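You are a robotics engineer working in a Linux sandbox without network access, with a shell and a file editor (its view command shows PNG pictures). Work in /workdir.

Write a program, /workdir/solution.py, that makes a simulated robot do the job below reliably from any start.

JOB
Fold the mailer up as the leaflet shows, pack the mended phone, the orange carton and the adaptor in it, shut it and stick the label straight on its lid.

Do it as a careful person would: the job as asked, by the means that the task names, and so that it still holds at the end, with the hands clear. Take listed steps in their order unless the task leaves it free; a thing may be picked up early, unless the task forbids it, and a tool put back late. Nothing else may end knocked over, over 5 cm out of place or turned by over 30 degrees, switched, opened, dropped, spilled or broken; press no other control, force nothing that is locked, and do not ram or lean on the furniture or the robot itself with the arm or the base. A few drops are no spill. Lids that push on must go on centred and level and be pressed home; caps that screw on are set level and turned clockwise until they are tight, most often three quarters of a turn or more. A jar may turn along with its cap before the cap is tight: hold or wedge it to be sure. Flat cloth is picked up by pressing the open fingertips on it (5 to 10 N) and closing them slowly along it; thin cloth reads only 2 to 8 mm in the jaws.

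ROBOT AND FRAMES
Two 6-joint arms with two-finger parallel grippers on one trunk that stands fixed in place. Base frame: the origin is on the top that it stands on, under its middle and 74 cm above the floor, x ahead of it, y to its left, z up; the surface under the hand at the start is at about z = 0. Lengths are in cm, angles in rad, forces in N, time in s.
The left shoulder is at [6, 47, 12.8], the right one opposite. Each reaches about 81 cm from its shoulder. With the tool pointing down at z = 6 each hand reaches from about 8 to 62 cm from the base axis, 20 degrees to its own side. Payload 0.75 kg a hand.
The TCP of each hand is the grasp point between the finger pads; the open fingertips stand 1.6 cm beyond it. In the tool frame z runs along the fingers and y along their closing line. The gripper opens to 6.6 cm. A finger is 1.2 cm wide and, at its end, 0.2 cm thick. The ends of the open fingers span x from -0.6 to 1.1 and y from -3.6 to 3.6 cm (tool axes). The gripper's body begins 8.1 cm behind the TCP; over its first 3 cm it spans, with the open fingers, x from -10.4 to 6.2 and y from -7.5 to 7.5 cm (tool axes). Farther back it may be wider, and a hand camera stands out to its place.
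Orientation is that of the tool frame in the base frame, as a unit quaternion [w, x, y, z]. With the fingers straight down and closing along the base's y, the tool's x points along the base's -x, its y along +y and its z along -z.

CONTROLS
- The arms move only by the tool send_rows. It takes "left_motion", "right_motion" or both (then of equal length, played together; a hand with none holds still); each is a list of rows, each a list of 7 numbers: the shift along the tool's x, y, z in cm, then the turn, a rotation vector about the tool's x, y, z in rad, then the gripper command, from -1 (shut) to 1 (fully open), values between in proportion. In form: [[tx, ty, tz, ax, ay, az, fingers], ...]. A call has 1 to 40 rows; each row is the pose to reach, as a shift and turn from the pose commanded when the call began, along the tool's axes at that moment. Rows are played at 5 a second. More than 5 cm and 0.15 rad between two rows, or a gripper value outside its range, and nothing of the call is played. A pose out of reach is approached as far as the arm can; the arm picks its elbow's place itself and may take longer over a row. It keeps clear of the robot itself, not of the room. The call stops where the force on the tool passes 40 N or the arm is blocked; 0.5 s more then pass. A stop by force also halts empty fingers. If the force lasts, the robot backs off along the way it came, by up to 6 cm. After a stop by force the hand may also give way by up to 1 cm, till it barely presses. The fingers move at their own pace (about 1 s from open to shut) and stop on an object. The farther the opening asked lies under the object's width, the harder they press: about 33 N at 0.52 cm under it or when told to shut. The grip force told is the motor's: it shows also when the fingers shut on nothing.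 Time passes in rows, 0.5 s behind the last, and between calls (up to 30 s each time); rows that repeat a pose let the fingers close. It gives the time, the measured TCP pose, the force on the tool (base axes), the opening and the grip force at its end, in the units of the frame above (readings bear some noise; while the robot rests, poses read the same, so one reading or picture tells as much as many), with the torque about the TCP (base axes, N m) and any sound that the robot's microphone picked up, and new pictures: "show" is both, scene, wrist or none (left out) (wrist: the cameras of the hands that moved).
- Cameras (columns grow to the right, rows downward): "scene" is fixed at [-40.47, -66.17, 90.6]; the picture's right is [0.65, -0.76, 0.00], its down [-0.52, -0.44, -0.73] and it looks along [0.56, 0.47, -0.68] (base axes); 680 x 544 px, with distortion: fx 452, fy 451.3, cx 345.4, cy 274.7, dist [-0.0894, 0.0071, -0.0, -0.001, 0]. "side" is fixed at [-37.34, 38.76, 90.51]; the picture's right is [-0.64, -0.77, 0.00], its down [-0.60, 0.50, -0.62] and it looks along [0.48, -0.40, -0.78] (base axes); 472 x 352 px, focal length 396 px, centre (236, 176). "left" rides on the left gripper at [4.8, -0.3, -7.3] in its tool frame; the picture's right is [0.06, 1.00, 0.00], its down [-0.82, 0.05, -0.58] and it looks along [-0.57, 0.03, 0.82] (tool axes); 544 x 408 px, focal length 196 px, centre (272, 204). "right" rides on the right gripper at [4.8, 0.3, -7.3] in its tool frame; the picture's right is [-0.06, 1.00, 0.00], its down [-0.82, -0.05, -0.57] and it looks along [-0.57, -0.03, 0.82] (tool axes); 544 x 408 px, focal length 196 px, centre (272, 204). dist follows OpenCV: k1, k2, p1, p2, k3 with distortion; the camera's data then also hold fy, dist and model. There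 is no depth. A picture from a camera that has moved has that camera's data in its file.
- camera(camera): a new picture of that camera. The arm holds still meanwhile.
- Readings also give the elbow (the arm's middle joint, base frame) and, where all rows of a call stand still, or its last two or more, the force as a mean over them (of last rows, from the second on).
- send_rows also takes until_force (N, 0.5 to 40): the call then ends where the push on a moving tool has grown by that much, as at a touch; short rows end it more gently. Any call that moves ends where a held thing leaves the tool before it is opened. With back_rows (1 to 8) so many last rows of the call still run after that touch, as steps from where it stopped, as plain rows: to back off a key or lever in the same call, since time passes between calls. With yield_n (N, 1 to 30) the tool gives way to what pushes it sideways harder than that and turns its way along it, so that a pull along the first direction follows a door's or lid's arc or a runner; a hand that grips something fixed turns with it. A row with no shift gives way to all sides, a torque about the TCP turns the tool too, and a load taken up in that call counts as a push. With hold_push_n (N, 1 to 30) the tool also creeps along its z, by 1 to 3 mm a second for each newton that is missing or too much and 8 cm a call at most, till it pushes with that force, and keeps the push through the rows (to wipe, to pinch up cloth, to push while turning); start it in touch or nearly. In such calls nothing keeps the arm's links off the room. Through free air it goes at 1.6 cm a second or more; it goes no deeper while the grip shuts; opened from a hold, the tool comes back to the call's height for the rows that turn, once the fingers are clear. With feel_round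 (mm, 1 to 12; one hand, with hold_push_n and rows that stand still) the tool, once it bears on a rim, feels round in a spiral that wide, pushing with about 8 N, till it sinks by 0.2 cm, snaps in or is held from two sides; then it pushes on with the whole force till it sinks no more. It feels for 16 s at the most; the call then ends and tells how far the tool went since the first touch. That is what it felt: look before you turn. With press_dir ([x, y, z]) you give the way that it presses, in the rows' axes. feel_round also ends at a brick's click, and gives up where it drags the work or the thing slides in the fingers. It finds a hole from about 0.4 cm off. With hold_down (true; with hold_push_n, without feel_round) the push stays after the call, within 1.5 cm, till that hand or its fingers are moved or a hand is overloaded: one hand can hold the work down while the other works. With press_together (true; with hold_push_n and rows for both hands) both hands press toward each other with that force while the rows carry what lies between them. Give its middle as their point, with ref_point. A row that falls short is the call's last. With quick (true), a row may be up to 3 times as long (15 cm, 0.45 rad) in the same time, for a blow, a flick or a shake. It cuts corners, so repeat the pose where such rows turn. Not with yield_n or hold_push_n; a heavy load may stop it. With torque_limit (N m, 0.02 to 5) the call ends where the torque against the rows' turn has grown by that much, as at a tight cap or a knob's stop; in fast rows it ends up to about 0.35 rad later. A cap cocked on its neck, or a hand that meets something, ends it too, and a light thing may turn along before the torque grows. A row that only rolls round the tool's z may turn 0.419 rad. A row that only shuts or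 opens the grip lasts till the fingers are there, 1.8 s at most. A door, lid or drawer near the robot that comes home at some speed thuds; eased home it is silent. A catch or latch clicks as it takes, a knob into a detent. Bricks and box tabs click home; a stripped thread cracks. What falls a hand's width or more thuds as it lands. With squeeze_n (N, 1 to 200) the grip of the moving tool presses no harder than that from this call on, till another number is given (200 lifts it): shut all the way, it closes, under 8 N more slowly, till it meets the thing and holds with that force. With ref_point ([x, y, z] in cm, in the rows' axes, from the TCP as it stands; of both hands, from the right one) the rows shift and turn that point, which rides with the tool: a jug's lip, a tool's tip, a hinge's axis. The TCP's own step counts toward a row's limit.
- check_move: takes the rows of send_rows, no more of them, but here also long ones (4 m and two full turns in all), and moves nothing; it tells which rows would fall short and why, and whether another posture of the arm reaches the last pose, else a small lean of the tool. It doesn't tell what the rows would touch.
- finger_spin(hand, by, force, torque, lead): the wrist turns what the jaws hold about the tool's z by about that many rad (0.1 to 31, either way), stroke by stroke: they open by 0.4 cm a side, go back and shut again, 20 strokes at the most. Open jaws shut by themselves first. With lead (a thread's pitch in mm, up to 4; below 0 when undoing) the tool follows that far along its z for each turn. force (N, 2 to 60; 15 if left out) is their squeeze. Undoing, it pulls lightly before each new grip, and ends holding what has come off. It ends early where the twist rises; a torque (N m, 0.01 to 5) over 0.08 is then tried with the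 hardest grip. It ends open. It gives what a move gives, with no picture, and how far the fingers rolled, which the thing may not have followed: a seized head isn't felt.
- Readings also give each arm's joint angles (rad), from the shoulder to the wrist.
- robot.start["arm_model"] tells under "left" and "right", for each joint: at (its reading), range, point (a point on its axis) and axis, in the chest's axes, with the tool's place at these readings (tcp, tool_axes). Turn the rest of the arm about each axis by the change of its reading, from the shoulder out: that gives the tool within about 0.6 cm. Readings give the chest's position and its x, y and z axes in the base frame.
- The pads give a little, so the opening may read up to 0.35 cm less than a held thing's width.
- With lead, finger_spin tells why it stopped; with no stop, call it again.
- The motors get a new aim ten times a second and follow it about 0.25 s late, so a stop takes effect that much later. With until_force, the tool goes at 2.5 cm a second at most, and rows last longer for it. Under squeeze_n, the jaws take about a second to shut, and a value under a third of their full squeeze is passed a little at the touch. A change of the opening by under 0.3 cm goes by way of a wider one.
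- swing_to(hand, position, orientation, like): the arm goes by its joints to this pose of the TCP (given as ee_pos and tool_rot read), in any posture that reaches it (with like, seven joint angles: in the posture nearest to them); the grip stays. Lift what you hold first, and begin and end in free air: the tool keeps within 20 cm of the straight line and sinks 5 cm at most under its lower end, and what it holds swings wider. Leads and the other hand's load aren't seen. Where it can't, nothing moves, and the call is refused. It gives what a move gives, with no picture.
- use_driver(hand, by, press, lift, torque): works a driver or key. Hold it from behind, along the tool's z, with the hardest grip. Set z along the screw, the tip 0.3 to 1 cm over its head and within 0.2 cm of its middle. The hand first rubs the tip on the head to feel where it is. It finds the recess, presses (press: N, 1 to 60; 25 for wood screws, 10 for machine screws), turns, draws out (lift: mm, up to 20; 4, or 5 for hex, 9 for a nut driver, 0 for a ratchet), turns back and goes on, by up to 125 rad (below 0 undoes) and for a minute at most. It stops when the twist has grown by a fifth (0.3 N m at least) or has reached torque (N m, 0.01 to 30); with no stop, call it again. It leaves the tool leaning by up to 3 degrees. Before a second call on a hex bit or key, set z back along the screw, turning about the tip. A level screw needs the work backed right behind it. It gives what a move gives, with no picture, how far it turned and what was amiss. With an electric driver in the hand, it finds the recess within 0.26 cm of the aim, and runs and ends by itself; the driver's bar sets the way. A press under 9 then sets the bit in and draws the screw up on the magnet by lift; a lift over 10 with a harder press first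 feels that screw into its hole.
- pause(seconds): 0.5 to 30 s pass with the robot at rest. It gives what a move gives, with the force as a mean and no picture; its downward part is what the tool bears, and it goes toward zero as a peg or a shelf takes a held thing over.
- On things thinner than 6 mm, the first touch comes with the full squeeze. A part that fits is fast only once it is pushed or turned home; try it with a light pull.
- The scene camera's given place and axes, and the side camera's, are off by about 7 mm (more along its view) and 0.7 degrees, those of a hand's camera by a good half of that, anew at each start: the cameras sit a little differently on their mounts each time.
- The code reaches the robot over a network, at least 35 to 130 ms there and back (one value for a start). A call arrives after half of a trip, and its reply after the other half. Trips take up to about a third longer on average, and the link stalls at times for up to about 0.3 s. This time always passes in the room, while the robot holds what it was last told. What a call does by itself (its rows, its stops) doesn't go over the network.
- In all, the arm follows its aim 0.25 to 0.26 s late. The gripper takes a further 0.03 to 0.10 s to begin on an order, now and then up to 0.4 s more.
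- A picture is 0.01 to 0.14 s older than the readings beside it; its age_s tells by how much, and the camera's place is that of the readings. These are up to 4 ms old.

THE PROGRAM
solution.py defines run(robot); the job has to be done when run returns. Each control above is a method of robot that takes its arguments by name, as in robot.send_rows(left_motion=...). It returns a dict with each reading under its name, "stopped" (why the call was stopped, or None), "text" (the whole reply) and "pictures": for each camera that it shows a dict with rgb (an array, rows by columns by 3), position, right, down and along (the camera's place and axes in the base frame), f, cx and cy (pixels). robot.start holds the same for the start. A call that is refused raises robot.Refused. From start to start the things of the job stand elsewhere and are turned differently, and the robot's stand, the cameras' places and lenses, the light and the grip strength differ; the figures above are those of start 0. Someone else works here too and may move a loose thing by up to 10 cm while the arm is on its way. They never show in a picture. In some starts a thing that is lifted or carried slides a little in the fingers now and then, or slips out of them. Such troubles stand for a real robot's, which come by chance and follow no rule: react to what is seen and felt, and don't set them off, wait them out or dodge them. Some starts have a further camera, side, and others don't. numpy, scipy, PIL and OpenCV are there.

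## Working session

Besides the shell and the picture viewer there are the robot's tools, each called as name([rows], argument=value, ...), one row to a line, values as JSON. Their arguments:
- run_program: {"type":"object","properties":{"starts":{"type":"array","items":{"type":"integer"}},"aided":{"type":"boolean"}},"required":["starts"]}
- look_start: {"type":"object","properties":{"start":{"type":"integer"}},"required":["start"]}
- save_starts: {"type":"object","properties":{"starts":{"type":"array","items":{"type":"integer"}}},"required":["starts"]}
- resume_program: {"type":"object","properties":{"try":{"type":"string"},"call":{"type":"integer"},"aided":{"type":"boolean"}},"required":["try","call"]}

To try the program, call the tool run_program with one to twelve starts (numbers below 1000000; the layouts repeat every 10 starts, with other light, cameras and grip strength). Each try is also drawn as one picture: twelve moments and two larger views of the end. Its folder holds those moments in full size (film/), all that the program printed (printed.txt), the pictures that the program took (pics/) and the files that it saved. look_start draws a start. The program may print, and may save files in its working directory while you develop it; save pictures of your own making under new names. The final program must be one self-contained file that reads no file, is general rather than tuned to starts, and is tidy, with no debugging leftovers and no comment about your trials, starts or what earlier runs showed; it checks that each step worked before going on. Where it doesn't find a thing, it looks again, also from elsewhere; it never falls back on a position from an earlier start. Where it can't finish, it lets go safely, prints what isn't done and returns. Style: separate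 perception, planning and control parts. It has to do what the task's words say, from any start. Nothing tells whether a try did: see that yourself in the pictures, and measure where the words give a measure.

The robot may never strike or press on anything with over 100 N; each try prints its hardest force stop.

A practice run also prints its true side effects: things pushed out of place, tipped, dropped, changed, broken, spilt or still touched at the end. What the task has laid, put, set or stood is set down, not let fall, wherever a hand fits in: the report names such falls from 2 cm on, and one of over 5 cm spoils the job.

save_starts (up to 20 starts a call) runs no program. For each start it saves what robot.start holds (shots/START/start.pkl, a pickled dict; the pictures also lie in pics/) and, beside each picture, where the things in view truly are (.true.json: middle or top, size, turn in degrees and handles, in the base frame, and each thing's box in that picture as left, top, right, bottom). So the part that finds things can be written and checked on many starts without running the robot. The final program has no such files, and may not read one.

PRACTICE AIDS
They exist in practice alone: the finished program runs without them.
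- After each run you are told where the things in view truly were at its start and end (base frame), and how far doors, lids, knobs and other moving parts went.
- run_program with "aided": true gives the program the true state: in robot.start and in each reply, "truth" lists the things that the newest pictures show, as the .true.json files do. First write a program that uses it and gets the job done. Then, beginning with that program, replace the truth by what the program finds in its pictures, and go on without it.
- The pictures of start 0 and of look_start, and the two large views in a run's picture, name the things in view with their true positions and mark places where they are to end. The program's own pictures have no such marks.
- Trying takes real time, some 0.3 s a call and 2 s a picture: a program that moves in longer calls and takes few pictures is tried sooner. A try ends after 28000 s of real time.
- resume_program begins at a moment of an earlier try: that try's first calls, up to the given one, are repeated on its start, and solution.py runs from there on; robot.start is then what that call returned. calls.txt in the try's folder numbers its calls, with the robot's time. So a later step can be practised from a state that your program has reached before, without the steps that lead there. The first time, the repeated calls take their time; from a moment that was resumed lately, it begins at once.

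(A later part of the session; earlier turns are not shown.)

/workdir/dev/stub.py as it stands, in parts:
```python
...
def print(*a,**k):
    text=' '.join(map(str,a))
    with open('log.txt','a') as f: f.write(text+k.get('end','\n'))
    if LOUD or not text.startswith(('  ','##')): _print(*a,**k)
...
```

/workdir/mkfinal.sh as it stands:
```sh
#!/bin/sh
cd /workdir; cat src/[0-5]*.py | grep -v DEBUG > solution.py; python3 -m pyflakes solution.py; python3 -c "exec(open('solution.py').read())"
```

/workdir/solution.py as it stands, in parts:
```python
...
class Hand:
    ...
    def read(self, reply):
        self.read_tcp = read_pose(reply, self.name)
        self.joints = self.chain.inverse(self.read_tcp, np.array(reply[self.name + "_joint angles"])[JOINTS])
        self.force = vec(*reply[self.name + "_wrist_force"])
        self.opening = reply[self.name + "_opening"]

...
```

```bash
cd /workdir && cat src/40_control.py; sed -n 1,330p src/50_job.py
```

```text
# =============================================================================
# Control
# =============================================================================

HANDS = {"left": 1, "right": -1}
ROW_TIME = 0.2
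SLID_OFF = "left the tool"


def read_pose(reply, hand):
    w, x, y, z = reply[hand + "_tool_rot"]
    return Pose(reply[hand + "_ee_pos"], Rotation.from_quat([x, y, z, w]).as_matrix())


class Hand:
    """One arm: its model, its latest readings, what it was told and what is wanted of it."""

    def __init__(self, start, name):
        self.name, self.side, self.moves = name, HANDS[name], Moves(HANDS[name])
        self.chain = Chain(start, name)
        camera = View(start["pictures"][name], name).pose
        self.model = ArmModel(self.chain, read_pose(start, name).inv() @ camera)
        self.read(start)
        self.accept_place()
        self.gap, self.load, self.push_depth = self.opening, NO_LOAD, 0.0

    def read(self, reply):
        self.read_tcp = read_pose(reply, self.name)
        self.joints = self.chain.inverse(self.read_tcp, np.array(reply[self.name + "_joint angles"])[JOINTS])
        self.force = vec(*reply[self.name + "_wrist_force"])
        self.opening = reply[self.name + "_opening"]

    def accept_place(self):
        """After a stop the robot aims at where it stood; from there it has sagged a little."""
        sag, play = self.chain.sag_and_play(self.joints)
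        self.aim, self.aim_known = self.chain.forward(self.joints - np.clip(0, sag - play, sag + play)), False
        self.wanted, self.lean, self.push = self.joints.copy(), np.zeros(6), np.zeros(3)

    @property
    def tip(self):
        return self.model.tip(self.joints)

    @property
    def goal(self):
        return self.model.tip(self.wanted)

    def pinches_card(self):
        return 0.1 < self.opening < 0.7

    def balls(self):
        return arm_balls(self.model, self.joints, self.opening, self.load)

    def aim_for(self, joints):
        """The TCP pose to command so that the joints, with their sag and friction, get to these angles."""
        step = joints - self.wanted
        self.lean = np.where(np.abs(step) > 3e-4, np.sign(step), self.lean)
        self.wanted = joints
        sag, play = self.chain.sag_and_play(joints)
        lead = self.chain.deflection(joints, self.push, self.push_depth)
        self.lean = np.where(np.abs(lead) > 0.2 * play, np.sign(lead), self.lean)
        return self.chain.forward(joints - sag + self.lean * play + lead)

    def solve(self, tip, seed):
        """Joint angles for a tip pose. At the end of a joint's range the tool may lean a little."""
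        def error(joints):
            return self.model.tip(joints).minus(tip) * [1, 1, 1, 2, 2, 2]

        joints, (low, high) = self.model.joints_for(tip, seed), self.chain.limits.T + [[0.05], [-0.05]]
        if np.linalg.norm(error(np.clip(joints, low, high))) > 0.02:
            joints = least_squares(error, np.clip(seed, low, high), bounds=(low, high)).x
        if np.linalg.norm(error(joints)) > 0.25:
            raise Failed(f"the {self.name} hand cannot reach {tip.p.round(1)}")
        return joints

    def line(self, waypoints, speed):
        """Rows (joints, opening) along straight lines through waypoints (tip pose, opening)."""
        rows, pose, joints, gap = [], self.goal, self.wanted, self.gap
        for end, end_gap in waypoints:
            delta = end.minus(pose)
            count = int(max(np.linalg.norm(delta[:3]) / min(speed * ROW_TIME, 3.0), np.linalg.norm(delta[3:]) / 0.1,
                            abs(end_gap - gap) / 1.4)) + 1
            for k in range(1, count + 1):
                joints = self.solve(pose.nudged(delta * k / count), joints)
                rows.append((joints, gap + (end_gap - gap) * k / count))
            pose, gap = end, end_gap
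        return rows

    def through(self, route, gap, speed):
        """Rows along straight lines in joint space."""
        rows, joints = [], self.wanted
        for end in route:
            count = int(np.linalg.norm((end - joints) * JOINT_REACH) / (speed * ROW_TIME)) + 1
            rows += [(joints + (end - joints) * k / count, gap) for k in range(1, count + 1)]
            joints = end
        return rows


class Rig:
    """Both arms, the cameras and the microphone."""

    def __init__(self, robot):
        self.robot = robot
        self.hands = {name: Hand(robot.start, name) for name in HANDS}
        self.fixed_cameras = {name: None for name in robot.start["pictures"] if name not in HANDS}
        self.clicks = 0

    def call(self, control, **arguments):
        try:
            reply = getattr(self.robot, control)(**arguments)
        except self.robot.Refused as refusal:
            self.give_in(f"{control} was refused: {refusal}")
        if control != "camera":
            for hand in self.hands.values():
                hand.read(reply)
        self.clicks += sum(line.count("click") for line in reply["text"].split("\n") if "heard" in line)
        return reply

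    def look(self, name):
        view = View(self.call("camera", camera=name)["pictures"][name], name)
        if name in HANDS:
            hand = self.hands[name]
            view.joints, view.opening, view.pose = hand.joints, hand.opening, hand.model.camera(hand.joints)
        else:
            view.pose = self.fixed_cameras[name] or view.pose
        return view

    def look_all(self):
        return [self.look(name) for name in [*self.fixed_cameras, *self.hands]]

    def wait(self, seconds):
        self.call("pause", seconds=seconds)

    def swing(self, hand, tip):
        """Goes through free air by the joints; this also makes the commanded pose known."""
        joints = hand.model.joints_for(tip, hand.wanted)
        stopped = self.set_aim(hand, hand.aim_for(joints), joints)
        if stopped:
            self.give_in(f"the {hand.name} hand was stopped: {stopped}")

    def set_aim(self, hand, aim, joints):
        """Commands a pose outright, where rows only tell steps. Gives why it was stopped, if it was."""
        x, y, z, w = Rotation.from_matrix(aim.R).as_quat().tolist()
        reply = self.call("swing_to", hand=hand.name, position=aim.p.tolist(), orientation=[w, x, y, z],
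                          like=np.insert(joints, 2, 0.0).tolist())
        hand.aim, hand.aim_known = aim, not reply["stopped"]
        return reply["stopped"]

    def give_in(self, trouble):
        """A stop makes both hands go slack."""
        for hand in self.hands.values():
            hand.accept_place()
        raise Failed(trouble)

    def play(self, paths):
        """Plays rows (joints, opening) for one hand or both together."""
        for hand in paths:
            if not hand.aim_known:
                with suppress(Failed):
                    self.set_aim(hand, hand.aim, hand.joints)
        rows, last = [], {hand: hand.aim for hand in paths}
        for k in range(max(len(path) for path in paths.values())):
            row = {hand: path[min(k, len(path) - 1)] for hand, path in paths.items()}
            aims = {hand: hand.aim_for(joints) for hand, (joints, _) in row.items()}
            steps = {hand: aims[hand].minus(last[hand]) for hand in paths}
            parts = int(max(max(np.linalg.norm(d[:3]) / 4.8, np.linalg.norm(d[3:]) / 0.145) for d in steps.values())) + 1
            rows += [{hand: (last[hand].nudged(steps[hand] * i / parts), row[hand][1]) for hand in paths}
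                     for i in range(1, parts + 1)]
            last = aims
        while rows:
            rows = self.send(rows)

    def send(self, rows):
        """Sends the first of these rows {hand: (aim, opening)} and gives back those that are left."""
        motions = {}
        for hand in rows[0]:
            to_tool, motion = hand.aim.inv(), []
            for row in rows[:40]:
                hand.aim, hand.gap = row[hand]
                step = to_tool @ hand.aim
                motion.append([*step.p.tolist(), *logm(step.R).tolist(), float(np.clip(2 * hand.gap / FULL_OPENING - 1, -1, 1))])
            motions[hand.name + "_motion"] = motion
        reply = self.call("send_rows", **motions)
        stopped = reply["stopped"] or ("out of reach" if "out of reach" in reply["text"] else None)
        if not stopped:
            return rows[40:]
        if SLID_OFF in stopped and not any(len(hand.load) for hand in rows[0]):
            played = int(re.search(r"stopped in row (\d+)", reply["text"]).group(1))
            stopped = self.take_up({hand: aim for hand, (aim, _) in rows[played - 1].items()})
            if not stopped:
                return rows[played:]
        self.give_in(f"a move ended early: {stopped}")

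    def take_up(self, aims):
        """A panel that slides off empty fingers is no reason to stop: both hands get their aims again."""
        aims = {**{hand: hand.aim for hand in self.hands.values() if hand not in aims}, **aims}
        for _ in range(5):
            stopped = next(filter(None, (self.set_aim(hand, aim, hand.joints) for hand, aim in aims.items())), None)
            if SLID_OFF not in (stopped or ""):
                break
        return stopped


# =============================================================================
# The job
# =============================================================================

BASE_FRAME = Pose()
TROUBLES = (Failed, ValueError, cv2.error)  # a fit can break down on a picture that shows nothing of use


class Worker:
    """Looks, moves and holds, with what is known of the table kept up to date."""

    def __init__(self, robot):
        self.rig = Rig(robot)
        self.left, self.right = self.rig.hands["left"], self.rig.hands["right"]
        self.mailer, self.blocks, self.label = Mailer(), {}, None
        self.holder, self.views = None, {}

    # -- looking --

    def look_all(self):
        self.views = {view.name: view for view in self.rig.look_all()}
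        return list(self.views.values())

    def observe(self, **expected):
        """Updates the mailer's pose and shape; `expected` are the angles that the last move should have left."""
        before = self.mailer.pose
        self.mailer.track(self.look_all(), expected)
        if not self.mailer.is_near(before, 3.5, 10):
            raise Failed("the mailer is not where it was")

    def angle(self, panel):
        return self.mailer.angles.get(panel, 0.0)

    # -- moving --

    def other(self, hand):
        return self.left if hand is self.right else self.right

    def room(self, hand, but=None):
        return Room({name: block for name, block in self.blocks.items() if name != but},
                    self.mailer.pose, self.mailer.angles, [self.other(hand).balls()])

    def go(self, hand, *waypoints, speed=8.0, frame=None):
        """Straight through waypoints, which are in the mailer's frame unless another is given."""
        frame = frame or self.mailer.pose
        self.rig.play({hand: hand.line([(frame @ pose, gap) for pose, gap in waypoints], speed)})

    def travel(self, hand, waypoint, frame=None, but=None):
        """Through free air, round whatever is in the way."""
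        tip, gap = (frame or self.mailer.pose) @ waypoint[0], waypoint[1]
        joints = posture(hand.model, tip)
        route = joints is not None and plan_route(hand.model, hand.wanted, joints, max(gap, hand.opening),
                                                  self.room(hand, but), hand.load)
        if not route:
            raise Failed(f"the {hand.name} hand has no way to {tip.p.round(1)}")
        self.rig.play({hand: hand.through(route, gap, 22)})
        if np.linalg.norm(hand.tip.p - tip.p) > 0.6:
            self.rig.swing(hand, tip)

    def stay(self, hand, gap=None, push=None, rows=2):
        """Changes the opening or the force with which the hand pushes, without moving it."""
        hand.push = hand.push if push is None else push
        self.go(hand, *[(hand.goal, hand.gap if gap is None else gap)] * rows, frame=BASE_FRAME)

    def draw_back(self, hand, distance, rise=0.0):
        """Stops pushing, rises a little and backs away along the fingers."""
        hand.push = np.zeros(3)
        start = raised((hand.goal, hand.gap), rise)
        self.go(hand, start, backed(start, distance), speed=12, frame=BASE_FRAME)

    def park(self, hand):
        pose, gap = hand.moves.parked()
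        self.travel(hand, (pose, 0 if len(hand.load) else gap), BASE_FRAME)

    # -- holding the mailer --

    def press(self, hand, waypoint, force=12):
        """Sets the fingertips on a spot and keeps pushing down."""
        pose, gap = waypoint
        corner = np.abs(pose.R[2, :2]) @ (FINGER_HALF_WIDTH, FINGER_END + gap / 2)
        self.travel(hand, backed(raised(waypoint, 1.8 + self.angle("base") / 4), 1.8))
        self.go(hand, raised(waypoint, corner + 0.5), speed=15)
        self.go(hand, raised(waypoint, corner - 0.15), speed=3)
        self.stay(hand, push=-force * EZ)

    def hold_wall(self, hand):
        """This hand pinches the front wall and holds it upright; then the other one lets go."""
        if self.holder is hand and not hand.pinches_card():
            self.let_go_of_wall()
        if self.holder is not hand:
            angle = self.angle("front")
            self.travel(hand, hand.moves.round_front_wall(angle, 9, 3))
            self.go(hand, hand.moves.round_front_wall(angle, gap=3))
            self.stay(hand, gap=0, rows=3)
            if not hand.pinches_card():
                raise Failed("the front wall is not in the fingers")
            self.let_go_of_wall()
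            self.holder = hand
        self.lean_wall(87)

    def lean_wall(self, angle, force=10):
        self.holder.push = self.mailer.pose.R @ vec(3 * (angle > 90), 0, -force)
        self.go(self.holder, *[self.holder.moves.round_front_wall(angle)] * 2)

    def let_go_of_wall(self):
        hand, self.holder = self.holder, None
        if hand:
            self.stay(hand, push=np.zeros(3), rows=1)
            self.stay(hand, gap=3, rows=1)
            self.draw_back(hand, 4.5)

    def stand_back(self, keep_hold):
        """Takes the hands away from the work after something went wrong."""
        for hand in sorted(self.rig.hands.values(), key=lambda hand: hand is self.holder):
            if hand is self.holder and keep_hold and hand.pinches_card():
                continue
            if hand is self.holder:
                self.holder = None
            for move in (lambda: self.stay(hand, hand.gap if len(hand.load) else max(hand.gap, hand.opening + 1), np.zeros(3)),
                         lambda: self.draw_back(hand, 5, 0.5), lambda: self.park(hand)):
                try:
                    move()
                except Failed as trouble:
                    print(f"While standing back: {trouble}.")


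class Job(Worker):
    """The steps of the job."""

    def __init__(self, robot):
        super().__init__(robot)
        self.phases = work_phases()
        self.phase = self.place = self.carried = self.feeder_edge = None
        self.packed, self.clicked = set(), set()
        self.lid_home = self.label_taken = self.label_laid = False

    def steps(self):
        """(title, action, check) in the order of the work."""
        left, right, angle = self.left, self.right, self.angle

        def side(hand):
            s = hand.moves.suffix
            return [(f"turn the {hand.name} {wall} ear in", partial(self.fold_ear, hand, wall),
                     lambda name=wall + "ear" + s: angle(name) > 80) for wall in ("back", "front")] + [
                (f"roll the {hand.name} side over", partial(self.roll_side, hand),
                 lambda: hand in self.clicked and angle("outer" + s) > 80)]

        def wing(hand):
            return (f"fold the {hand.name} wing", partial(self.fold_wing, hand), lambda: angle("wing" + hand.moves.suffix) > 85)

        def place(phase, move):
            return (f"bring the mailer to its place for the {phase}", partial(move, phase),
                    lambda: self.phase == phase and self.mailer.is_near(self.place, 1.8, 5))

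        return [("find the mailer and the things", self.survey, lambda: len(self.blocks) == 4),
                place("walls", self.drag_blank),
                ("lift the front edge", self.lift_front_edge, lambda: angle("back") > 8 or angle("front") > 15, 6),
                ("crease the front wall", self.crease_front_wall, lambda: angle("front") > 15),
                ("fold the back wall", self.fold_back_wall, lambda: angle("back") > 60),
                ("fold the front wall", self.fold_front_wall, lambda: angle("front") > 60),
                ("prop the back wall", self.prop_back_wall, lambda: angle("backearR") < -35),
                *side(left), place("second side", partial(self.shift_mailer, left)), *side(right),
                wing(right), wing(left),
                ("fold the tuck flap", self.fold_tuck, lambda: angle("tuck") > 49),
                place("packing", partial(self.shift_mailer, right)),
                *[(f"pack the {name}", partial(self.pack, name), lambda name=name: name in self.packed) for name in ITEMS],
                ("shut the lid", self.shut_lid, lambda: self.lid_home and angle("back") + angle("lid") > 162),
                ("take the label", self.take_label, lambda: self.label_taken),
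                ("lay the label on the lid", self.lay_label, lambda: self.label_laid),
                ("stick the label down, straight", self.press_label, self.label_sits, 2)]

    def attempt(self, title, step, done, tries=4):
        """Does a step until its check passes."""
        for attempt in range(tries):
            try:
                self.keep_in_place()
                step()
                if done():
                    return
                print(f"{title}: not yet as it should be.")
            except TROUBLES as trouble:
                print(f"{title}: {trouble}.")
            if self.carried and not self.has_grip_on(self.carried):
                self.left.load, self.carried = NO_LOAD, None
            self.stand_back(keep_hold=attempt < 2)
            if self.mailer.pose:
                self.mailer.search(self.look_all())
            if done():
                return
        raise Failed(f"{tries} tries did not do it")

    def finish(self):
        """Sets down whatever is still held, and takes the hands away."""
        try:
            if self.carried:
                self.set_down(free_spot(self.left, self.carried, np.c_[self.mailer.edges(), np.ones(len(EDGE_POINTS))], self.room(self.left)))
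            if len(self.right.load):
                self.travel(self.right, self.right.moves.with_label(-1, 7, 42), self.label)
                self.right.load = NO_LOAD
                self.go(self.right, *[self.right.moves.with_label(-1, 1, 42, gap) for gap in (0, 3)], speed=3, frame=self.label)
        except Failed as trouble:
            print(f"While setting down: {trouble}.")
        self.stand_back(keep_hold=False)

    # -- finding things --

    def survey(self):
        for hand in self.rig.hands.values():
            self.rig.swing(hand, hand.moves.parked()[0])
        if self.mailer.pose is None:
            self.calibrate()
        self.find_label()
        self.find_items(list(ITEMS))

    def calibrate(self):
        """Finds the flat blank, and uses it to measure the errors of the arms and the cameras."""
        for hand in self.rig.hands.values():
            hand.model.values = np.zeros(len(ArmModel.SPREAD))
        blank = find_blank(self.look_all()) or next(filter(None, map(find_blank, self.lookout_views(self.right))), None)
        if blank is None:
            raise Failed("the flat mailer is nowhere to be seen")
        calibration = Calibration({name: hand.model for name, hand in self.rig.hands.items()}, blank)
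        for hand in self.rig.hands.values():
            views, centre = [], Pose((np.clip(blank.p[0], 18, 26), hand.side * np.clip(hand.side * blank.p[1], -6, 10), 0))
            for waypoint in hand.moves.over_blank():
                shifts = (centre.shifted(k * hand.moves.outward) for k in range(0, 30, 2))
                self.go(hand, waypoint, speed=20, frame=next(
                    (frame for frame in shifts if posture(hand.model, frame @ waypoint[0]) is not None), centre))
                views.append(self.rig.look(hand.name))
            self.go(hand, raised((hand.goal, hand.gap), 10), hand.moves.parked(), speed=20, frame=BASE_FRAME)
            if not calibration.add_hand(hand.name, views):
                raise Failed(f"the {hand.name} camera's pictures do not fit the blank")
        for name in self.rig.fixed_cameras:
            self.rig.fixed_cameras[name] = calibration.fixed_camera(self.rig.look(name))
        self.mailer.pose = calibration.blank

    def lookout_views(self, hand):
        """Pictures from ever more places."""
        views = [self.rig.look(name) for name in self.rig.fixed_cameras]
        for waypoint in hand.moves.lookouts():
            self.travel(hand, waypoint, BASE_FRAME)
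            views.append(self.rig.look(hand.name))
            yield views

    def find_items(self, names):
        for views in self.lookout_views(self.left):
            found = {name: locate_item(name, views, self.mailer) for name in names}
            self.blocks.update({name: block for name, block in found.items() if block})
            names = [name for name in names if not found[name]]
            if not names:
                return
        raise Failed(f"the {names[0]} is nowhere to be seen")

    def block(self, name):
        if name not in self.blocks:
            self.find_items([name])
        return self.blocks[name]

    def find_label(self):
        for views in self.lookout_views(self.right):
            if self.note_label(locate_label(views)):
                return
        raise Failed("the label is nowhere to be seen")

    def note_label(self, label):
        """Until the label has been touched, it also tells where its feeder is."""
        self.label = label or self.label
        if label and self.feeder_edge is None:
            middle = label @ vec(FEEDER_BEHIND_LABEL - OVERHANG / 2, 0, 0)
            self.blocks["feeder"] = Block.standing(*middle[:2], label.yaw, FEEDER + (OVERHANG, 0, 0))
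        return label

    # -- bringing the mailer to where it is worked on --

    def keep_in_place(self):
        """Brings the mailer back if it has been pushed far off."""
        if self.phase and not self.mailer.is_near(self.place, 4, 12) and not self.lid_home:
            if self.angle("back") < 35 and self.angle("front") < 45:
                self.drag_blank(self.phase)
            elif self.angle("front") > 55 and not self.carried:
                self.shift_mailer(self.holder or self.right, self.phase)

    def drag_blank(self, phase):
        """Clears the way, and draws the flat blank along with a hand in the notch on either side."""
        fixed = Room({"feeder": self.blocks["feeder"]})
        places = {name: choose_place(self.rig.hands, each, fixed) for name, each in self.phases.items()}
        self.phase, self.place = phase, places[phase]
        route = slide_route(self.mailer.pose, places[phase], {}, fixed)
        taken = np.vstack([swept_balls(places[name], *each[1:]) for name, each in self.phases.items()]
                          + [swept_balls(pose, {}, {"left": [self.left.moves.in_notch()]}) for pose in [self.mailer.pose] + route])
        for name in sorted(ITEMS, key=lambda name: name != self.carried):
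            if name == self.carried or (self.block(name).distances(taken[:, :3]) - taken[:, 3]).min() < 1.5:
                spot = free_spot(self.left, name, taken, self.room(self.left, but=name))
                self.pick(name)
                self.set_down(spot)
        hands = self.rig.hands.values()
        leans = {hand: next((lean for lean in (0, 10, 20) if within_reach(
            hand, self.mailer.pose @ hand.moves.in_notch(0, 5, lean)[0], 0, fixed)), 30) for hand in hands}
        for hand in hands:
            self.travel(hand, hand.moves.in_notch(2, 5, leans[hand]))
        self.observe()

        def both(waypoints, speed):
            self.rig.play({hand: hand.line(waypoints(hand), speed) for hand in hands})

        def in_notch(hand, place, slack, z):
            return place @ hand.moves.in_notch(slack, z, leans[hand])[0], 0

        start = self.mailer.pose
        both(lambda hand: [in_notch(hand, start, 1.2, 1)], 12)
        both(lambda hand: [in_notch(hand, start, 1.2, -0.3)], 3)
        floor = {hand: hand.tip.p[2] - 0.05 for hand in hands}
        route = slide_route(start, places[phase], {}, fixed)
        both(lambda hand: [in_notch(hand, start, slack, floor[hand]) for slack in (0.6, 0, -0.6)]
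             + [in_notch(hand, place, -0.6, floor[hand]) for place in route], 15)
        both(lambda hand: [in_notch(hand, places[phase], 0.6, 0.5), in_notch(hand, places[phase], 1, 8)], 8)
        self.mailer.pose = places[phase]
        self.observe()

    def shift_mailer(self, hand, phase):
        """Slides the mailer along by its front wall."""
        room = Room(self.blocks)
        place = choose_place(self.rig.hands, self.phases[phase], room)
        self.hold_wall(hand)
        self.park(self.other(hand))
        self.stay(hand, push=np.zeros(3), rows=1)
        self.observe(front=87)
        grip = self.mailer.pose.inv() @ hand.goal
```

```bash
cd /workdir && sed -n 331,760p src/50_job.py
```

```text
        route = slide_route(self.mailer.pose, place, self.mailer.angles, room)
        self.go(hand, *[(pose @ grip, 0) for pose in route], speed=6, frame=BASE_FRAME)
        self.phase, self.place, self.mailer.pose = phase, place, place
        self.observe()

    # -- folding --

    def lift_front_edge(self):
        """With the back wall held down, a finger's pad on the cut front edge tips the blank up about the back crease.

        Each lift leaves the edge a little higher, which gives the pad a better hold for the next.
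        """
        hand, edge = self.right, self.right.moves.before_edge
        self.press(self.left, self.left.moves.on_back_wall(), 18)
        self.travel(hand, edge(1.5, 4))
        self.observe()

        def offset():
            u, _, z = (self.mailer.pose.inv() @ hand.tip).p - edge(0, 0)[0].p
            return -u, z

        for top in (12, 18, 27, 54):
            self.go(hand, edge(1.5, 3.5), edge(0.9, 0.7), speed=15)
            self.go(hand, edge(0.9, -0.4), speed=3)
            floor = offset()[1]
            self.go(hand, edge(-2, floor - 0.1), speed=2)
            touch = offset()[0]
            self.go(hand, *[edge(max(touch, -0.4) - 2.8 if angle < 32 else touch - 0.7, floor, angle)
                            for angle in np.linspace(0, top, top // 6 + 1)[1:]], speed=11)
            self.rig.wait(5 if top < 32 else 0.5)
            self.go(hand, *[edge(touch + 0.2 * k, floor, top * (1 - k / 8)) for k in range(1, 5)], edge(1.5, floor, 0.35 * top), speed=10)
        self.observe(base=15, back=15)

    def crease_front_wall(self):
        """Bends the front wall just so far that a finger gets under it again once the base lies flat."""
        hand, moves = self.right, self.right.moves
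        self.travel(hand, moves.at_front(-15, 6))
        self.go(hand, moves.at_front(-14.5, 0.7), moves.at_front(-12, 0.7), speed=10)
        self.draw_back(self.left, 5, 2)
        self.press(self.left, self.left.moves.on_base())
        self.mailer.angles["base"] = 0
        self.go(hand, *map(moves.behind_front_wall, np.linspace(8, 68, 5)))
        self.go(hand, *map(moves.behind_front_wall, np.linspace(68, 15, 4)), moves.at_front(-15.5, 2), moves.at_front(-15.5, 7),
                moves.at_front(-12, 13), speed=12)
        self.observe(base=0, front=30, back=15)

    def fold_back_wall(self):
        """Pressing the base down lifts the lid; a hand gets under its wing and folds the back wall far over."""
        hand, moves = self.left, self.left.moves
        self.draw_back(hand, 6, 2)
        self.travel(hand, moves.under_wing(3, 6))
        self.observe(base=self.angle("back"))
        self.press(self.right, clearest(map(self.right.moves.on_base_from_front, (0, 8, 16, 24)), self.mailer.pose))
        self.observe(base=0)
        self.go(hand, moves.under_wing(3), moves.under_wing())
        self.go(hand, *[moves.behind_back_wall(*row) for row in BACK_WALL_UP])
        self.rig.wait(2)
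        self.go(hand, *[moves.behind_back_wall(*row) for row in BACK_WALL_RELEASE])
        self.go(hand, (hand.goal.shifted(self.mailer.pose.R @ vec(3, 14, 4)), 0), speed=12, frame=BASE_FRAME)
        self.observe(back=72)

    def fold_front_wall(self):
        hand, moves = self.right, self.right.moves
        self.draw_back(hand, 2, 2)
        self.travel(hand, moves.at_front(-15.5, 5))
        self.observe()
        self.press(self.left, self.left.moves.on_base_at_back())
        self.observe(base=0)
        self.go(hand, moves.at_front(-15, 3), moves.at_front(-14.5, 0.6), moves.at_front(-12.3, 0.6), speed=10)
        self.go(hand, *map(moves.behind_front_wall, np.linspace(8, 135, 10)))
        self.draw_back(self.left, 9, 2)
        self.go(hand, *map(moves.behind_front_wall, np.linspace(135, 165, 4)))
        self.go(hand, *map(moves.behind_front_wall, np.linspace(165, 60, 7)), moves.at_front(-12, 10), speed=12)
        self.observe(front=74)

    def prop_back_wall(self):
        """Bends the right back ear backwards: it then stands on the table and keeps the back wall upright."""
        hand, round_ear = self.right, self.right.moves.round_back_ear
        self.shift_mailer(self.left, "walls")
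        self.lean_wall(87)
        self.travel(hand, backed(round_ear(self.angle("back"), self.angle("backearR"), 3), 5))
        self.observe(front=87)
        wall, ear = self.angle("back"), self.angle("backearR")
        self.go(hand, backed(round_ear(wall, ear, 3), 4), round_ear(wall, ear, 3))
        self.stay(hand, gap=0, rows=3)
        self.go(hand, *[round_ear(92, angle) for angle in np.linspace(ear, -102, 8)], speed=10)
        self.rig.wait(8)
        self.go(hand, *[round_ear(90, angle) for angle in np.linspace(-102, -60, 4)], round_ear(90, -60, 3),
                backed(round_ear(88, -60, 3), 4.5), backed(round_ear(88, -30, 3), 6), backed(round_ear(88, 0, 3), 8), speed=10)
        self.observe(back=84, backearR=-58)

    def fold_ear(self, hand, wall):
        name = wall + "ear" + hand.moves.suffix
        self.hold_wall(self.other(hand))
        for stroke in EAR_STROKES[wall]:
            ear, top = partial(hand.moves.behind_ear, wall, stroke), stroke[-1][0]
            if self.angle(name) > 0.55 * top - 10 and top < 150:
                continue
            self.travel(hand, ear(self.angle(name) - 20))
            self.go(hand, *map(ear, np.linspace(self.angle(name) - 20, top, 14)), speed=10)
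            self.rig.wait(1.5)
            self.go(hand, *map(ear, np.linspace(top, 0.55 * top - 20, 7)), speed=12)
            self.draw_back(hand, 3)
            self.observe(**{name: 0.53 * top})

    def roll_side(self, hand):
        """Raises a side, curls its inner wall down over the ears, and presses its tabs in."""
        moves, s = hand.moves, hand.moves.suffix
        if not self.clicked and self.angle("backearR") > -56 and self.angle("inner" + s) > 30:
            self.prop_back_wall()
        self.hold_wall(self.other(hand))
        outer, inner = self.angle("outer" + s), self.angle("inner" + s)
        if outer > 80 and inner > 80:
            self.travel(hand, backed(moves.astride_side(*SIDE_PRESS, 3.6), 7))
        elif inner > 30:
            self.travel(hand, backed(moves.regaining_side(outer), 8))
            self.lean_wall(89, 16)
            self.observe()
            outer = self.angle("outer" + s)
            self.go(hand, backed(moves.regaining_side(outer), 6), *map(moves.regaining_side, np.linspace(outer, 90, 5)), speed=5)
            self.curl_side(hand, SIDE_DOWN[2:])
        else:
            if outer < 25:
                self.get_under_side(hand)
            else:
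                self.travel(hand, moves.raising_side(outer - 15, *look_up(SIDE_UP, outer - 15)))
            self.raise_side(hand, [row for row in SIDE_UP if row[0] > outer - 15])
            self.curl_side(hand, SIDE_DOWN)
        self.press_tabs(hand)

    def get_under_side(self, hand):
        """The other hand lifts the front. A slide to the right meanwhile swings the propping ear out further."""
        moves, holder = hand.moves, self.other(hand)
        slide = vec(-0.5, -1.5, 0) * (not self.clicked)
        self.travel(hand, moves.under_side(26.5, 4))
        self.stay(holder, push=np.zeros(3), rows=1)
        grip = (self.mailer.pose.inv() @ holder.tip).shifted(slide)
        self.go(holder, (grip.shifted((0.4, 0, 3.2)), 0))
        self.mailer.pose = self.mailer.pose @ Pose(slide)
        self.go(hand, moves.under_side(26, 0.3), moves.under_side(24, 0.3))
        self.go(holder, (grip.shifted(-slide), 0))
        self.stay(holder, push=-10 * EZ)
        self.observe()

    def raise_side(self, hand, rows):
        moves, s = hand.moves, hand.moves.suffix
        lean = 88 if self.clicked else 95
        self.lean_wall(lean)
        self.observe(front=min(lean, 92))
        self.go(hand, *[moves.raising_side(*row) for row in rows])
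        self.go(hand, *[moves.curling_side(*row) for row in SIDE_OVER], speed=6)
        self.lean_wall(89, 16)
        self.observe(**{"front": 87, "outer" + s: 90, "top" + s: 47, "inner" + s: 11})

    def curl_side(self, hand, rows):
        moves, s = hand.moves, hand.moves.suffix
        self.go(hand, *[moves.curling_side(*row) for row in rows], moves.astride_side(-1.2, 2.5, 5, 3.6),
                moves.astride_side(*SIDE_PRESS, 3.6), speed=5)
        self.observe(**{"outer" + s: 90, "top" + s: 85, "inner" + s: 62})

    def press_tabs(self, hand):
        """A hard squeeze brings the inner wall's tabs over their slots, a light one keeps them there,
        and the gripper's body presses them in."""
        s, clicks = hand.moves.suffix, self.rig.clicks
        for further in (0, 0.5, 1):
            astride = partial(hand.moves.astride_side, SIDE_PRESS[0] + further, *SIDE_PRESS[1:])
            self.go(hand, astride(2.2), opened(astride(0.9), 0), speed=3)
            self.stay(hand, rows=3)
            self.stay(hand, gap=0.8)
            self.go(hand, raised((hand.goal, 0.8), -0.7), speed=3, frame=BASE_FRAME)
            hand.push_depth = 10
            with suppress(Failed):  # the force's reading may pass its limit just as the tabs go in
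                for force in (12, 17, 22):
                    if self.rig.clicks < clicks + 2:
                        self.stay(hand, push=-force * EZ, rows=3)
            hand.push_depth = 0
            self.stay(hand, 3, np.zeros(3))
            if self.rig.clicks > clicks:
                self.clicked.add(hand)
            if hand in self.clicked:
                break
            self.lean_wall(89, 16)
            self.rig.swing(hand, self.mailer.pose @ astride(3)[0].shifted(0.5 * EZ))
            self.observe()
        self.draw_back(hand, 9, 1)
        if hand in self.clicked:
            self.observe(**{"top" + s: 86, "inner" + s: 93})
            if self.angle("outer" + s) > 80:
                self.mailer.lock(**{"outer" + s: 90, "top" + s: 86, "inner" + s: 93, "frontear" + s: 90, "backear" + s: 90})

    def fold_wing(self, hand):
        name, wing = "wing" + hand.moves.suffix, hand.moves.behind_wing
        self.hold_wall(self.other(hand))
        self.lean_wall(90)
        first = wing(self.angle(name) - 28, self.angle("lid") + self.angle("back") - 86)
        self.travel(hand, first)
        self.go(hand, *map(wing, np.arange(min(self.angle(name) - 20, 100), 115, 9)), speed=2.5)
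        self.go(hand, *map(wing, np.linspace(120, 176, 7)), wing(176, -13), speed=6)
        self.rig.wait(1)
        self.go(hand, *[wing(angle, 0) for angle in np.linspace(176, 65, 7)], speed=12)
        self.draw_back(hand, 3)
        self.observe(**{name: 97})

    def fold_tuck(self):
        hand, round_tuck = self.left, self.left.moves.round_tuck
        self.hold_wall(self.right)
        self.travel(hand, backed(round_tuck(self.angle("lid"), self.angle("tuck"), 4), 5))
        self.observe()
        lid, tuck = self.angle("lid") + self.angle("back") - 85, self.angle("tuck")
        self.go(hand, round_tuck(lid, tuck, 4))
        self.stay(hand, gap=0, rows=3)
        self.go(hand, *[round_tuck(*row) for row in np.linspace((lid, tuck), (-5, 114), 9)])
        self.go(hand, *[round_tuck(*row) for row in np.linspace((-5, 114), (-2, 62), 5)], round_tuck(-2, 62, 4),
                backed(round_tuck(-2, 62, 4), 5))
        self.observe(tuck=59)

    # -- packing --

    def come_over(self, name):
        """Comes down over a thing by stages, with a look at each. Gives the grasp, or None if it has to start afresh."""
        hand = self.left
        grasp = grasp_for(hand, self.block(name), self.room(hand, but=name))
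        if grasp is None:
            self.nudge(name)
            return None
        self.travel(hand, (grasp.shifted(6 * EZ), FULL_OPENING), BASE_FRAME)
        for height in (6, 2.6):
            self.go(hand, (grasp.shifted(height * EZ), FULL_OPENING), frame=BASE_FRAME)
            seen = locate_item(name, [self.rig.look(hand.name)], self.mailer, self.blocks.pop(name))
            if seen:
                self.blocks[name] = seen
            grasp = seen and grasp_for(hand, seen, self.room(hand, but=name))
            if not grasp or np.linalg.norm(grasp.minus(hand.goal)[[0, 1, 5]] * (1, 1, 5)) > 1.5:
                self.draw_back(hand, 6 - height)
                return None
        return grasp

    def pick(self, name):
        hand = self.left
        if self.carried:
            return
        grasp = next(filter(None, (self.come_over(name) for _ in range(6))), None)
        if grasp is None:
            raise Failed(f"the hand finds no way to take the {name}")
        self.go(hand, *[(grasp.shifted(height * EZ), FULL_OPENING) for height in (2.6, 0)], speed=3.5, frame=BASE_FRAME)
        self.stay(hand, gap=0, rows=3)
        if not self.has_grip_on(name):
            raise Failed(f"the {name} is not in the fingers, which closed to {hand.opening} cm")
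        self.carried, block = name, self.blocks.pop(name)
        hand.load = Block(hand.tip.inv() @ block.pose, block.size).balls()
        self.go(hand, (grasp.shifted(4 * EZ), 0), frame=BASE_FRAME)

    def has_grip_on(self, name):
        return abs(self.left.opening - ITEMS[name][1] + 0.15) < 0.5

    def carry(self, waypoint, frame=None):
        self.travel(self.left, waypoint, frame)
        if not self.has_grip_on(self.carried):
            raise Failed(f"the {self.carried} has slipped in the fingers")

    def nudge(self, name):
        """Pushes a thing out from where the hand cannot take it."""
        hand = self.left
        push = push_for(hand, self.blocks[name], self.room(hand, but=name))
        if push is None:
            self.find_items([name])
            raise Failed(f"there is no room to get at the {name}")
        start, shift = push
        self.travel(hand, (start.shifted(9 * EZ), 0), BASE_FRAME)
        self.go(hand, (start.shifted(3 * EZ), 0), frame=BASE_FRAME)
        self.go(hand, (start, 0), (start.shifted(shift), 0), speed=4, frame=BASE_FRAME)
        self.go(hand, *[(start.shifted(shift - unit(shift) + height * EZ), 0) for height in (0, 8)], frame=BASE_FRAME)
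        self.find_items([name])

    def release(self, gap):
        self.left.load, self.carried = NO_LOAD, None
        self.stay(self.left, gap=gap, rows=3)

    def set_down(self, spot):
        hand, name = self.left, self.carried
        tip = grasp_for(hand, spot, self.room(hand))
        self.carry((tip.shifted(4 * EZ), 0), BASE_FRAME)
        self.go(hand, (tip.shifted(0.8 * EZ), 0), frame=BASE_FRAME)
        self.go(hand, (tip.shifted(-0.1 * EZ), 0), speed=3, frame=BASE_FRAME)
        self.release(FULL_OPENING)
        self.blocks[name] = spot
        self.draw_back(hand, 6)

    def pack(self, name):
        hand, way = self.left, partial(self.left.moves.packing, name)
        self.let_go_of_wall()
        if not self.packed:
            self.park(self.right)
        if name not in self.blocks and not self.carried:
            self.travel(hand, (way(0), 3))
            if self.see_packed(name) or self.mailer.is_under(*self.block(name).pose.p[:2]):
                self.packed.add(name)
                self.blocks.pop(name, None)
                return
        self.pick(name)
        self.carry((way(0), 0))
        self.observe()
        self.go(hand, (way(1), 0), (way(2), 0), speed=6)
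        self.go(hand, (way(3), 0), speed=3)
        gap = hand.opening + 0.65
        self.release(gap)
        self.go(hand, (way(3).shifted(2 * EZ), gap), speed=5)
        self.go(hand, (way(1), 3), (way(0), 3))
        self.see_packed(name)

    def see_packed(self, name):
        self.observe()
        if lies_in_box(name, self.views["left"], self.mailer):
            self.packed.add(name)
        return name in self.packed

    # -- shutting and labelling --

    def shut_lid(self):
        """The open fingers straddle the crease of lid and tuck flap, and lead the flap in behind the front wall."""
        hand, moves = self.left, self.left.moves
        first = moves.astride_lid(180 - self.angle("back") - self.angle("lid"), self.angle("tuck"), *LID_DOWN[0][2:])
        self.travel(hand, opened(backed(first, 4), 6))
        self.observe()
        self.go(hand, first, speed=6)
        self.go(hand, *[moves.astride_lid(*row) for a, b in zip(LID_DOWN, LID_DOWN[1:]) for row in np.linspace(a, b, 4)[1:]], speed=6)
        self.go(hand, *[moves.on_lid(*row) for row in LID_HOME], speed=5)
        self.stay(hand, push=-12 * EZ, rows=3)
        self.lid_home = hand.tip.p[2] < LID_TOP + 0.9
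        self.draw_back(hand, 8, 2)
        self.observe(back=90, lid=90, tuck=88)

    def take_label(self):
        """The front finger flips the label's overhanging end up, and the fingers pinch it."""
        hand = self.right
        at = partial(hand.moves.with_label, elevation=78)
        self.mailer.lock(back=91, lid=90, tuck=88, wingL=90, wingR=90, base=0)
        self.travel(hand, at(-5.2, 5, gap=FULL_OPENING), self.label)
        if not self.note_label(locate_label([self.rig.look(hand.name)], self.label)):
            self.find_label()
            raise Failed("the label is not where it was")
        if self.feeder_edge is None:
            self.feeder_edge = self.label @ vec(OVERHANG - LABEL[0] / 2, 0, 0)
        overhang = (self.label.inv() @ self.feeder_edge)[0] + LABEL[0] / 2
        self.go(hand, at(-5.3, 3, gap=FULL_OPENING), at(-5.1, -1.15, gap=FULL_OPENING), speed=4, frame=self.label)
        for angle in range(0, 76, 15):
            x, z = -4.1 + overhang * (1 - cosd(angle)), overhang * sind(angle) - 1.15
            self.go(hand, *[at(x, z, gap=FULL_OPENING)] * 3, speed=2, frame=self.label)
        self.go(hand, *[at(x, z, gap=gap) for gap in (3, 1, 0, 0, 0)], speed=2, frame=self.label)
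        self.go(hand, *[at(x, z) for x, z in ((-1.6, 3), (-1, 5), (1, 7), (2, 10), (2, 14))], speed=3, frame=self.label)
        if locate_label([self.rig.look(hand.name)], self.label) is None:
            hand.load, self.label_taken = ball_row((0, 0, 1), (0, 0, 6), 3, 4), True

    def lay_label(self):
        """Lays the far end on the lid first; the other hand dabs it down while this one lets go."""
        hand, helper = self.right, self.left
        self.park(helper)
        self.travel(hand, hand.moves.with_label(-1.6, LID_TOP + 8, 42))
        views = []
        for waypoint in helper.moves.over_held_label():
            self.travel(helper, waypoint)
            views.append(self.rig.look(helper.name))
            held = len(views) > 1 and locate_held_label(views, hand.tip)
            if held:
                break
        else:
            raise Failed("the label is not to be seen in the fingers")
        self.observe()
        free, askew = held

        def at(angle, back=0.0, rise=0.0, gap=0):
            pose, _ = hand.moves.with_label(LID_MIDDLE + LABEL[0] / 2 - free * cosd(angle) - back,
                                            LID_TOP + max(free * sind(angle), 0.7) + rise, 42, gap)
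            return pose @ askew.inv(), gap

        self.go(helper, helper.moves.dabbing(4, 2, 7))
        self.go(hand, at(42, rise=1), speed=3)
        hand.load, self.label_laid = NO_LOAD, True
        self.go(hand, *map(at, (42, 36, 25, 12, 5)), speed=3)
        self.dab(3, 0)
        out = LABEL[0] - free
        self.go(hand, at(5, gap=2), at(5, gap=2), at(5, out, gap=2), at(5, out + 1, 0.2, 2), at(5, out + 3.5, 1.3, 2), speed=3)
        self.go(hand, at(5, out + 3.5, 7, 2))
        self.park(hand)
        self.draw_back(helper, 0, 1.5)

    def press_label(self):
        self.travel(self.left, self.left.moves.dabbing(0, 0, 1.5))
        for u, v in ((0, 0), (-3.3, 2), (-3.3, -2), (0.5, -2), (3.8, -2), (3.8, 2), (0.5, 2)):
            self.dab(u, v)
        self.draw_back(self.left, 8, 2)
        self.stay(self.left, gap=FULL_OPENING)
        self.observe()

    def label_sits(self):
        label = locate_stuck_label(list(self.views.values()), self.mailer.pose @ Pose((LID_MIDDLE, 0, LID_TOP)))
        return bool(label) and abs(label.yaw) < 8 and abs(label.p[0]) < 1.6 and abs(label.p[1]) < 3

    def dab(self, u, v):
        hand, moves = self.left, self.left.moves
        hand.push = np.zeros(3)
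        self.go(hand, raised((self.mailer.pose.inv() @ hand.goal, 0), 1.2), moves.dabbing(u, v, 1.5))
        self.go(hand, moves.dabbing(u, v, 0.25), speed=3)
        self.stay(hand, push=-8 * EZ)


def run(robot):
    job = Job(robot)
    steps = job.steps()
    for number, step in enumerate(steps):
        try:
            job.attempt(*step)
        except TROUBLES as trouble:
            print(f"Given up, as {trouble}. Not done: {'; '.join(title for title, *_ in steps[number:])}.")
            break
    else:
        print("The mailer is folded, packed, shut and labelled.")
    job.finish()
```

```bash
cd /workdir && cat dev/stub.py | head -80; cat off.py; cat /tmp/p3.py 2>/dev/null | head -50; cat > unused.py <<'EOF'
import ast,sys,collections
src=open('solution.py').read(); t=ast.parse(src)
defs=collections.Counter(); uses=collections.Counter()
for n in ast.walk(t):
    if isinstance(n,(ast.FunctionDef,ast.ClassDef)): defs[n.name]+=1
    if isinstance(n,ast.Name):
        (uses if isinstance(n.ctx,ast.Load) else defs)[n.id]+=1
    if isinstance(n,ast.Attribute):
        (uses if isinstance(n.ctx,ast.Load) else defs)[n.attr]+=1
    if isinstance(n,(ast.Import,ast.ImportFrom)):
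        for a in n.names: defs[(a.asname or a.name)]+=1
print('unused:',[k for k in defs if not uses[k]])
for f in ast.walk(t):
    if isinstance(f,ast.FunctionDef):
        st={n.id for n in ast.walk(f) if isinstance(n,ast.Name) and isinstance(n.ctx,ast.Store)}|{a.arg for a in f.args.args}
        ld={n.id for n in ast.walk(f) if isinstance(n,ast.Name) and isinstance(n.ctx,ast.Load)}
        u=st-ld-{'_','self'}
        if u: print(f.name,u)
print('long lines:',[(i+1,len(l)) for i,l in enumerate(src.split('\n')) if len(l)>130])
EOF
./mkfinal.sh 2>/dev/null; python3 unused.py
```

```text
# ---------------- development harness ----------------
import pickle, time, os, sys, traceback, copy
np.set_printoptions(precision=2, suppress=True, linewidth=200)
_print=print; LOUD=False
def print(*a,**k):
    text=' '.join(map(str,a))
    with open('log.txt','a') as f: f.write(text+k.get('end','\n'))
    if LOUD or not text.startswith(('  ','##')): _print(*a,**k)
TRUTH={}; T0=time.time(); CALLS=[0]; NOW={}; CLOCK=[0]; SEEN={}
SHORT={'mailer lid':'lid','mailer tuck flap':'tuck','mailer back wall':'back','mailer front wall':'front'}
for _s,_n in(('left','L'),('right','R')):
    for _a,_b in(('lid wing','wing'),('back ear','backear'),('front ear','frontear'),('inner wall','inner'),('outer wall','outer'),('wall top','top')): SHORT[f'mailer {_s} {_a}']=_b+_n
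LONG={'phone':'mended phone','carton':'orange carton','adaptor':'adaptor'}
PREV=[None]
def _note(reply):
    CLOCK[0]=reply.get('clock',CLOCK[0])
    odd=[l for l in reply['text'].split('\n') if l and not l.startswith(('taken','clock','left_','right_','chest','left joints allow','right joints allow','stops so far'))]
    if odd and CALLS[0]: print('   >> call',CALLS[0],' | '.join(odd)[:200],*([PREV[0],'->',[reply.get(h+'_wrist_force') for h in HANDS]] if reply.get('stopped') else []))
    if 'left_wrist_force' in reply: PREV[0]=[reply.get(h+'_wrist_force') for h in HANDS]
    for t in reply.get('truth') or []:
        TRUTH[t['name']]=t; SEEN[t['name']]=CALLS[0]
        if 'now' in t: NOW[SHORT[t['name']]]=t['now']
class Spy:
    def __init__(s,r): s._r=r; s.start=r.start; s.Refused=r.Refused
    def __getattr__(s,n):
        f=getattr(s._r,n)
        def g(**kw):
            r=f(**kw); CALLS[0]+=1; _note(r); return r
        return g
def true_mailer():
    t=TRUTH['mailer']; tilt=t['tilt']; yaw=t['yaw']+90; c=vec(*t['centre'])
    base=float(np.degrees(np.arcsin(np.clip((c[2]-.15)/6.15,0,1)))) if tilt>2 else 0
    return flat_pose(*(c[:2]-6.15*(1-cosd(base))*vec(cosd(yaw),sind(yaw))),yaw),{**NOW,'base':base}
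def true_item(n): t=TRUTH[LONG[n]]; return Block.standing(*t['centre'][:2],t['yaw']+90,ITEMS[n])
def true_label():
    t=TRUTH['label']; F=flat_pose(*t['centre'][:2],t['yaw']+90,7.5)
    return F@Pose((-(4.5-t['size'][1]/2),0,0)) if t['size'][1]<8.5 else F
def fmt(a): return ' '.join(f'{k}={v:.0f}' for k,v in a.items() if abs(v)>1.5)
def plain(o):
    if isinstance(o,Pose): return ('@Pose',o.p,o.R)
    if isinstance(o,Block): return ('@Block',plain(o.pose),o.size)
    if isinstance(o,Hand): return ('@Hand',o.name)
    if isinstance(o,View): return ('@View',dict(name=o.name,png=cv2.imencode('.png',o.rgb)[1],pose=plain(o.pose),focal=o.focal,centre=o.centre,dist=o.dist,joints=o.joints,opening=o.opening))
    if isinstance(o,dict): return {k:plain(v) for k,v in o.items()}
    if isinstance(o,(list,tuple,set)): return type(o)(plain(v) for v in o)
    return o
def unplain(o,hands=None):
    if isinstance(o,tuple) and o and isinstance(o[0],str) and o[0][0]=='@':
        if o[0]=='@Pose': return Pose(o[1],o[2])
        if o[0]=='@Block': return Block(unplain(o[1]),o[2])
        if o[0]=='@Hand': return hands[o[1]]
        d=o[1]; P=unplain(d['pose'])
        v=View(dict(rgb=cv2.imdecode(d['png'],1),position=P.p,right=P.R[:,0],down=P.R[:,1],along=P.R[:,2],f=d['focal'][0],fy=d['focal'][1],cx=d['centre'][0]+.5,cy=d['centre'][1]+.5,dist=d['dist']),d['name'])
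        v.joints,v.opening=d['joints'],d['opening']; return v
    if isinstance(o,dict): return {k:unplain(v,hands) for k,v in o.items()}
    if isinstance(o,(list,tuple,set)): return type(o)(unplain(v,hands) for v in o)
    return o
JOB=[None]; STEP=['']
def dump(kind,**d):
    j=JOB[0]
    pickle.dump(plain(dict(d,kind=kind,step=STEP[0],truth=dict(TRUTH),now=dict(NOW),age={k:CALLS[0]-c for k,c in SEEN.items()},mailer=dict(j.mailer.__dict__),blocks=j.blocks,
        tips={n:h.tip for n,h in j.rig.hands.items()},values={n:h.model.values for n,h in j.rig.hands.items()})),open(f'obs_{CALLS[0]:04d}_{kind}.pkl','wb'))
def save_state(job,number,first):
    S=dict(number=number,calls=CALLS[0],start=first,now=dict(NOW),truth=dict(TRUTH),seen=dict(SEEN),mailer=job.mailer.__dict__,fixed=job.rig.fixed_cameras,clicks=job.rig.clicks,
      job={k:v for k,v in job.__dict__.items() if k not in('rig','left','right','mailer','phases')},
      hands={n:dict({k:v for k,v in h.__dict__.items() if k not in('chain','model','moves')},values=h.model.values) for n,h in job.rig.hands.items()})
    pickle.dump(plain(S),open(f'state_{number:02d}.pkl','wb'))
def load_state(robot,path):
    S=pickle.load(open('/workdir/runs/'+path,'rb')); spy=Spy(robot); spy.start=S['start']; job=Job(spy); S=unplain(S,job.rig.hands)
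    CALLS[0]=S['calls']; NOW.update(S['now']); TRUTH.update(S['truth']); SEEN.update(S['seen']); job.__dict__.update(S['job']); job.mailer.__dict__.update(S['mailer'])
    job.rig.fixed_cameras,job.rig.clicks=S['fixed'],S['clicks']
    for n,h in job.rig.hands.items(): h.model.values=S['hands'][n].pop('values'); h.__dict__.update(S['hands'][n])
    return job,S['number'],S['start']
RESUME=None; STOP=99; USE_TRUTH=set(); MAXFAIL=3
def wrap_perception():
    g=globals()
    for meth in('track','search'):
        def f(self,views,*a,_real=getattr(Mailer,meth,None),_n=meth,**k):
import glob,pickle,json,time
exec(''.join(open(f).read() for f in sorted(glob.glob('/workdir/src/[0-5]*.py'))))
np.set_printoptions(precision=2, suppress=True, linewidth=200)
START=pickle.load(open('/workdir/shots/2/start.pkl','rb'))
HH={n:Hand(START,n) for n in HANDS}
INAMES={'mended phone':'phone','orange carton':'carton','adaptor':'adaptor'}
def truth_of(s):
    T={}
    for k in (s%10,s%10+10):
        for f in glob.glob(f'/workdir/shots/{k}/pics/*.true.json'):
            for t in json.load(open(f))['things']: T.setdefault(t['name'],t)
    return T
def layout(s):
    T=truth_of(s); m=T['mailer']; l=T['label']; F=flat_pose(*l['centre'][:2],l['yaw']+90)
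    return flat_pose(*m['centre'][:2],m['yaw']+90),{v:Block.standing(*T[k]['centre'][:2],T[k]['yaw']+90,ITEMS[v]) for k,v in INAMES.items()},F
def gp(room,balls,n=3,but=('table',)):
    g=room.gaps(balls); return ' '.join(f'{k} {g[k]:.1f}' for k in sorted((k for k in g if k not in but),key=g.get)[:n])
exec(open('/workdir/off.py').read())
ph=work_phases()
for s in range(10):
    P,items,F=layout(s); mid=F@vec(FEEDER_BEHIND_LABEL-OVERHANG/2,0,0)
    room=Room({'feeder':Block.standing(*mid[:2],F.yaw,FEEDER+(OVERHANG,0,0))}); t=time.time(); msg=''
    for n,p in ph.items():
        pl=choose_place(HH,p,room); B=swept_balls(pl,*p[1:])
        jm=min(joint_margin(HH[h].chain,posture(HH[h].model,pl@w[0])) for h in p[2] for w in p[2][h])
        msg+=f' | {pl.p[:2]} {pl.yaw:.0f} {gp(room,B,2)} jm {jm:.2f}'
    leans=[next((l for l in (0,10,20) if within_reach(h,P@h.moves.in_notch(0,5,l)[0],0,room)),30) for h in HH.values()]
    print(s,msg,leans,f'{time.time()-t:.1f}s')
unused: ['run', '__matmul__', 'DOWN', 'WALL', 'LID_LENGTH', 'LID_HALF_WIDTH', '_']
long lines: [(673, 131), (700, 133), (710, 140), (746, 132), (774, 143), (879, 134), (885, 145), (929, 176), (931, 133), (979, 132), (988, 134), (1438, 132), (1494, 134), (1515, 139), (1923, 142), (2017, 131), (2086, 138), (2381, 134)]
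```

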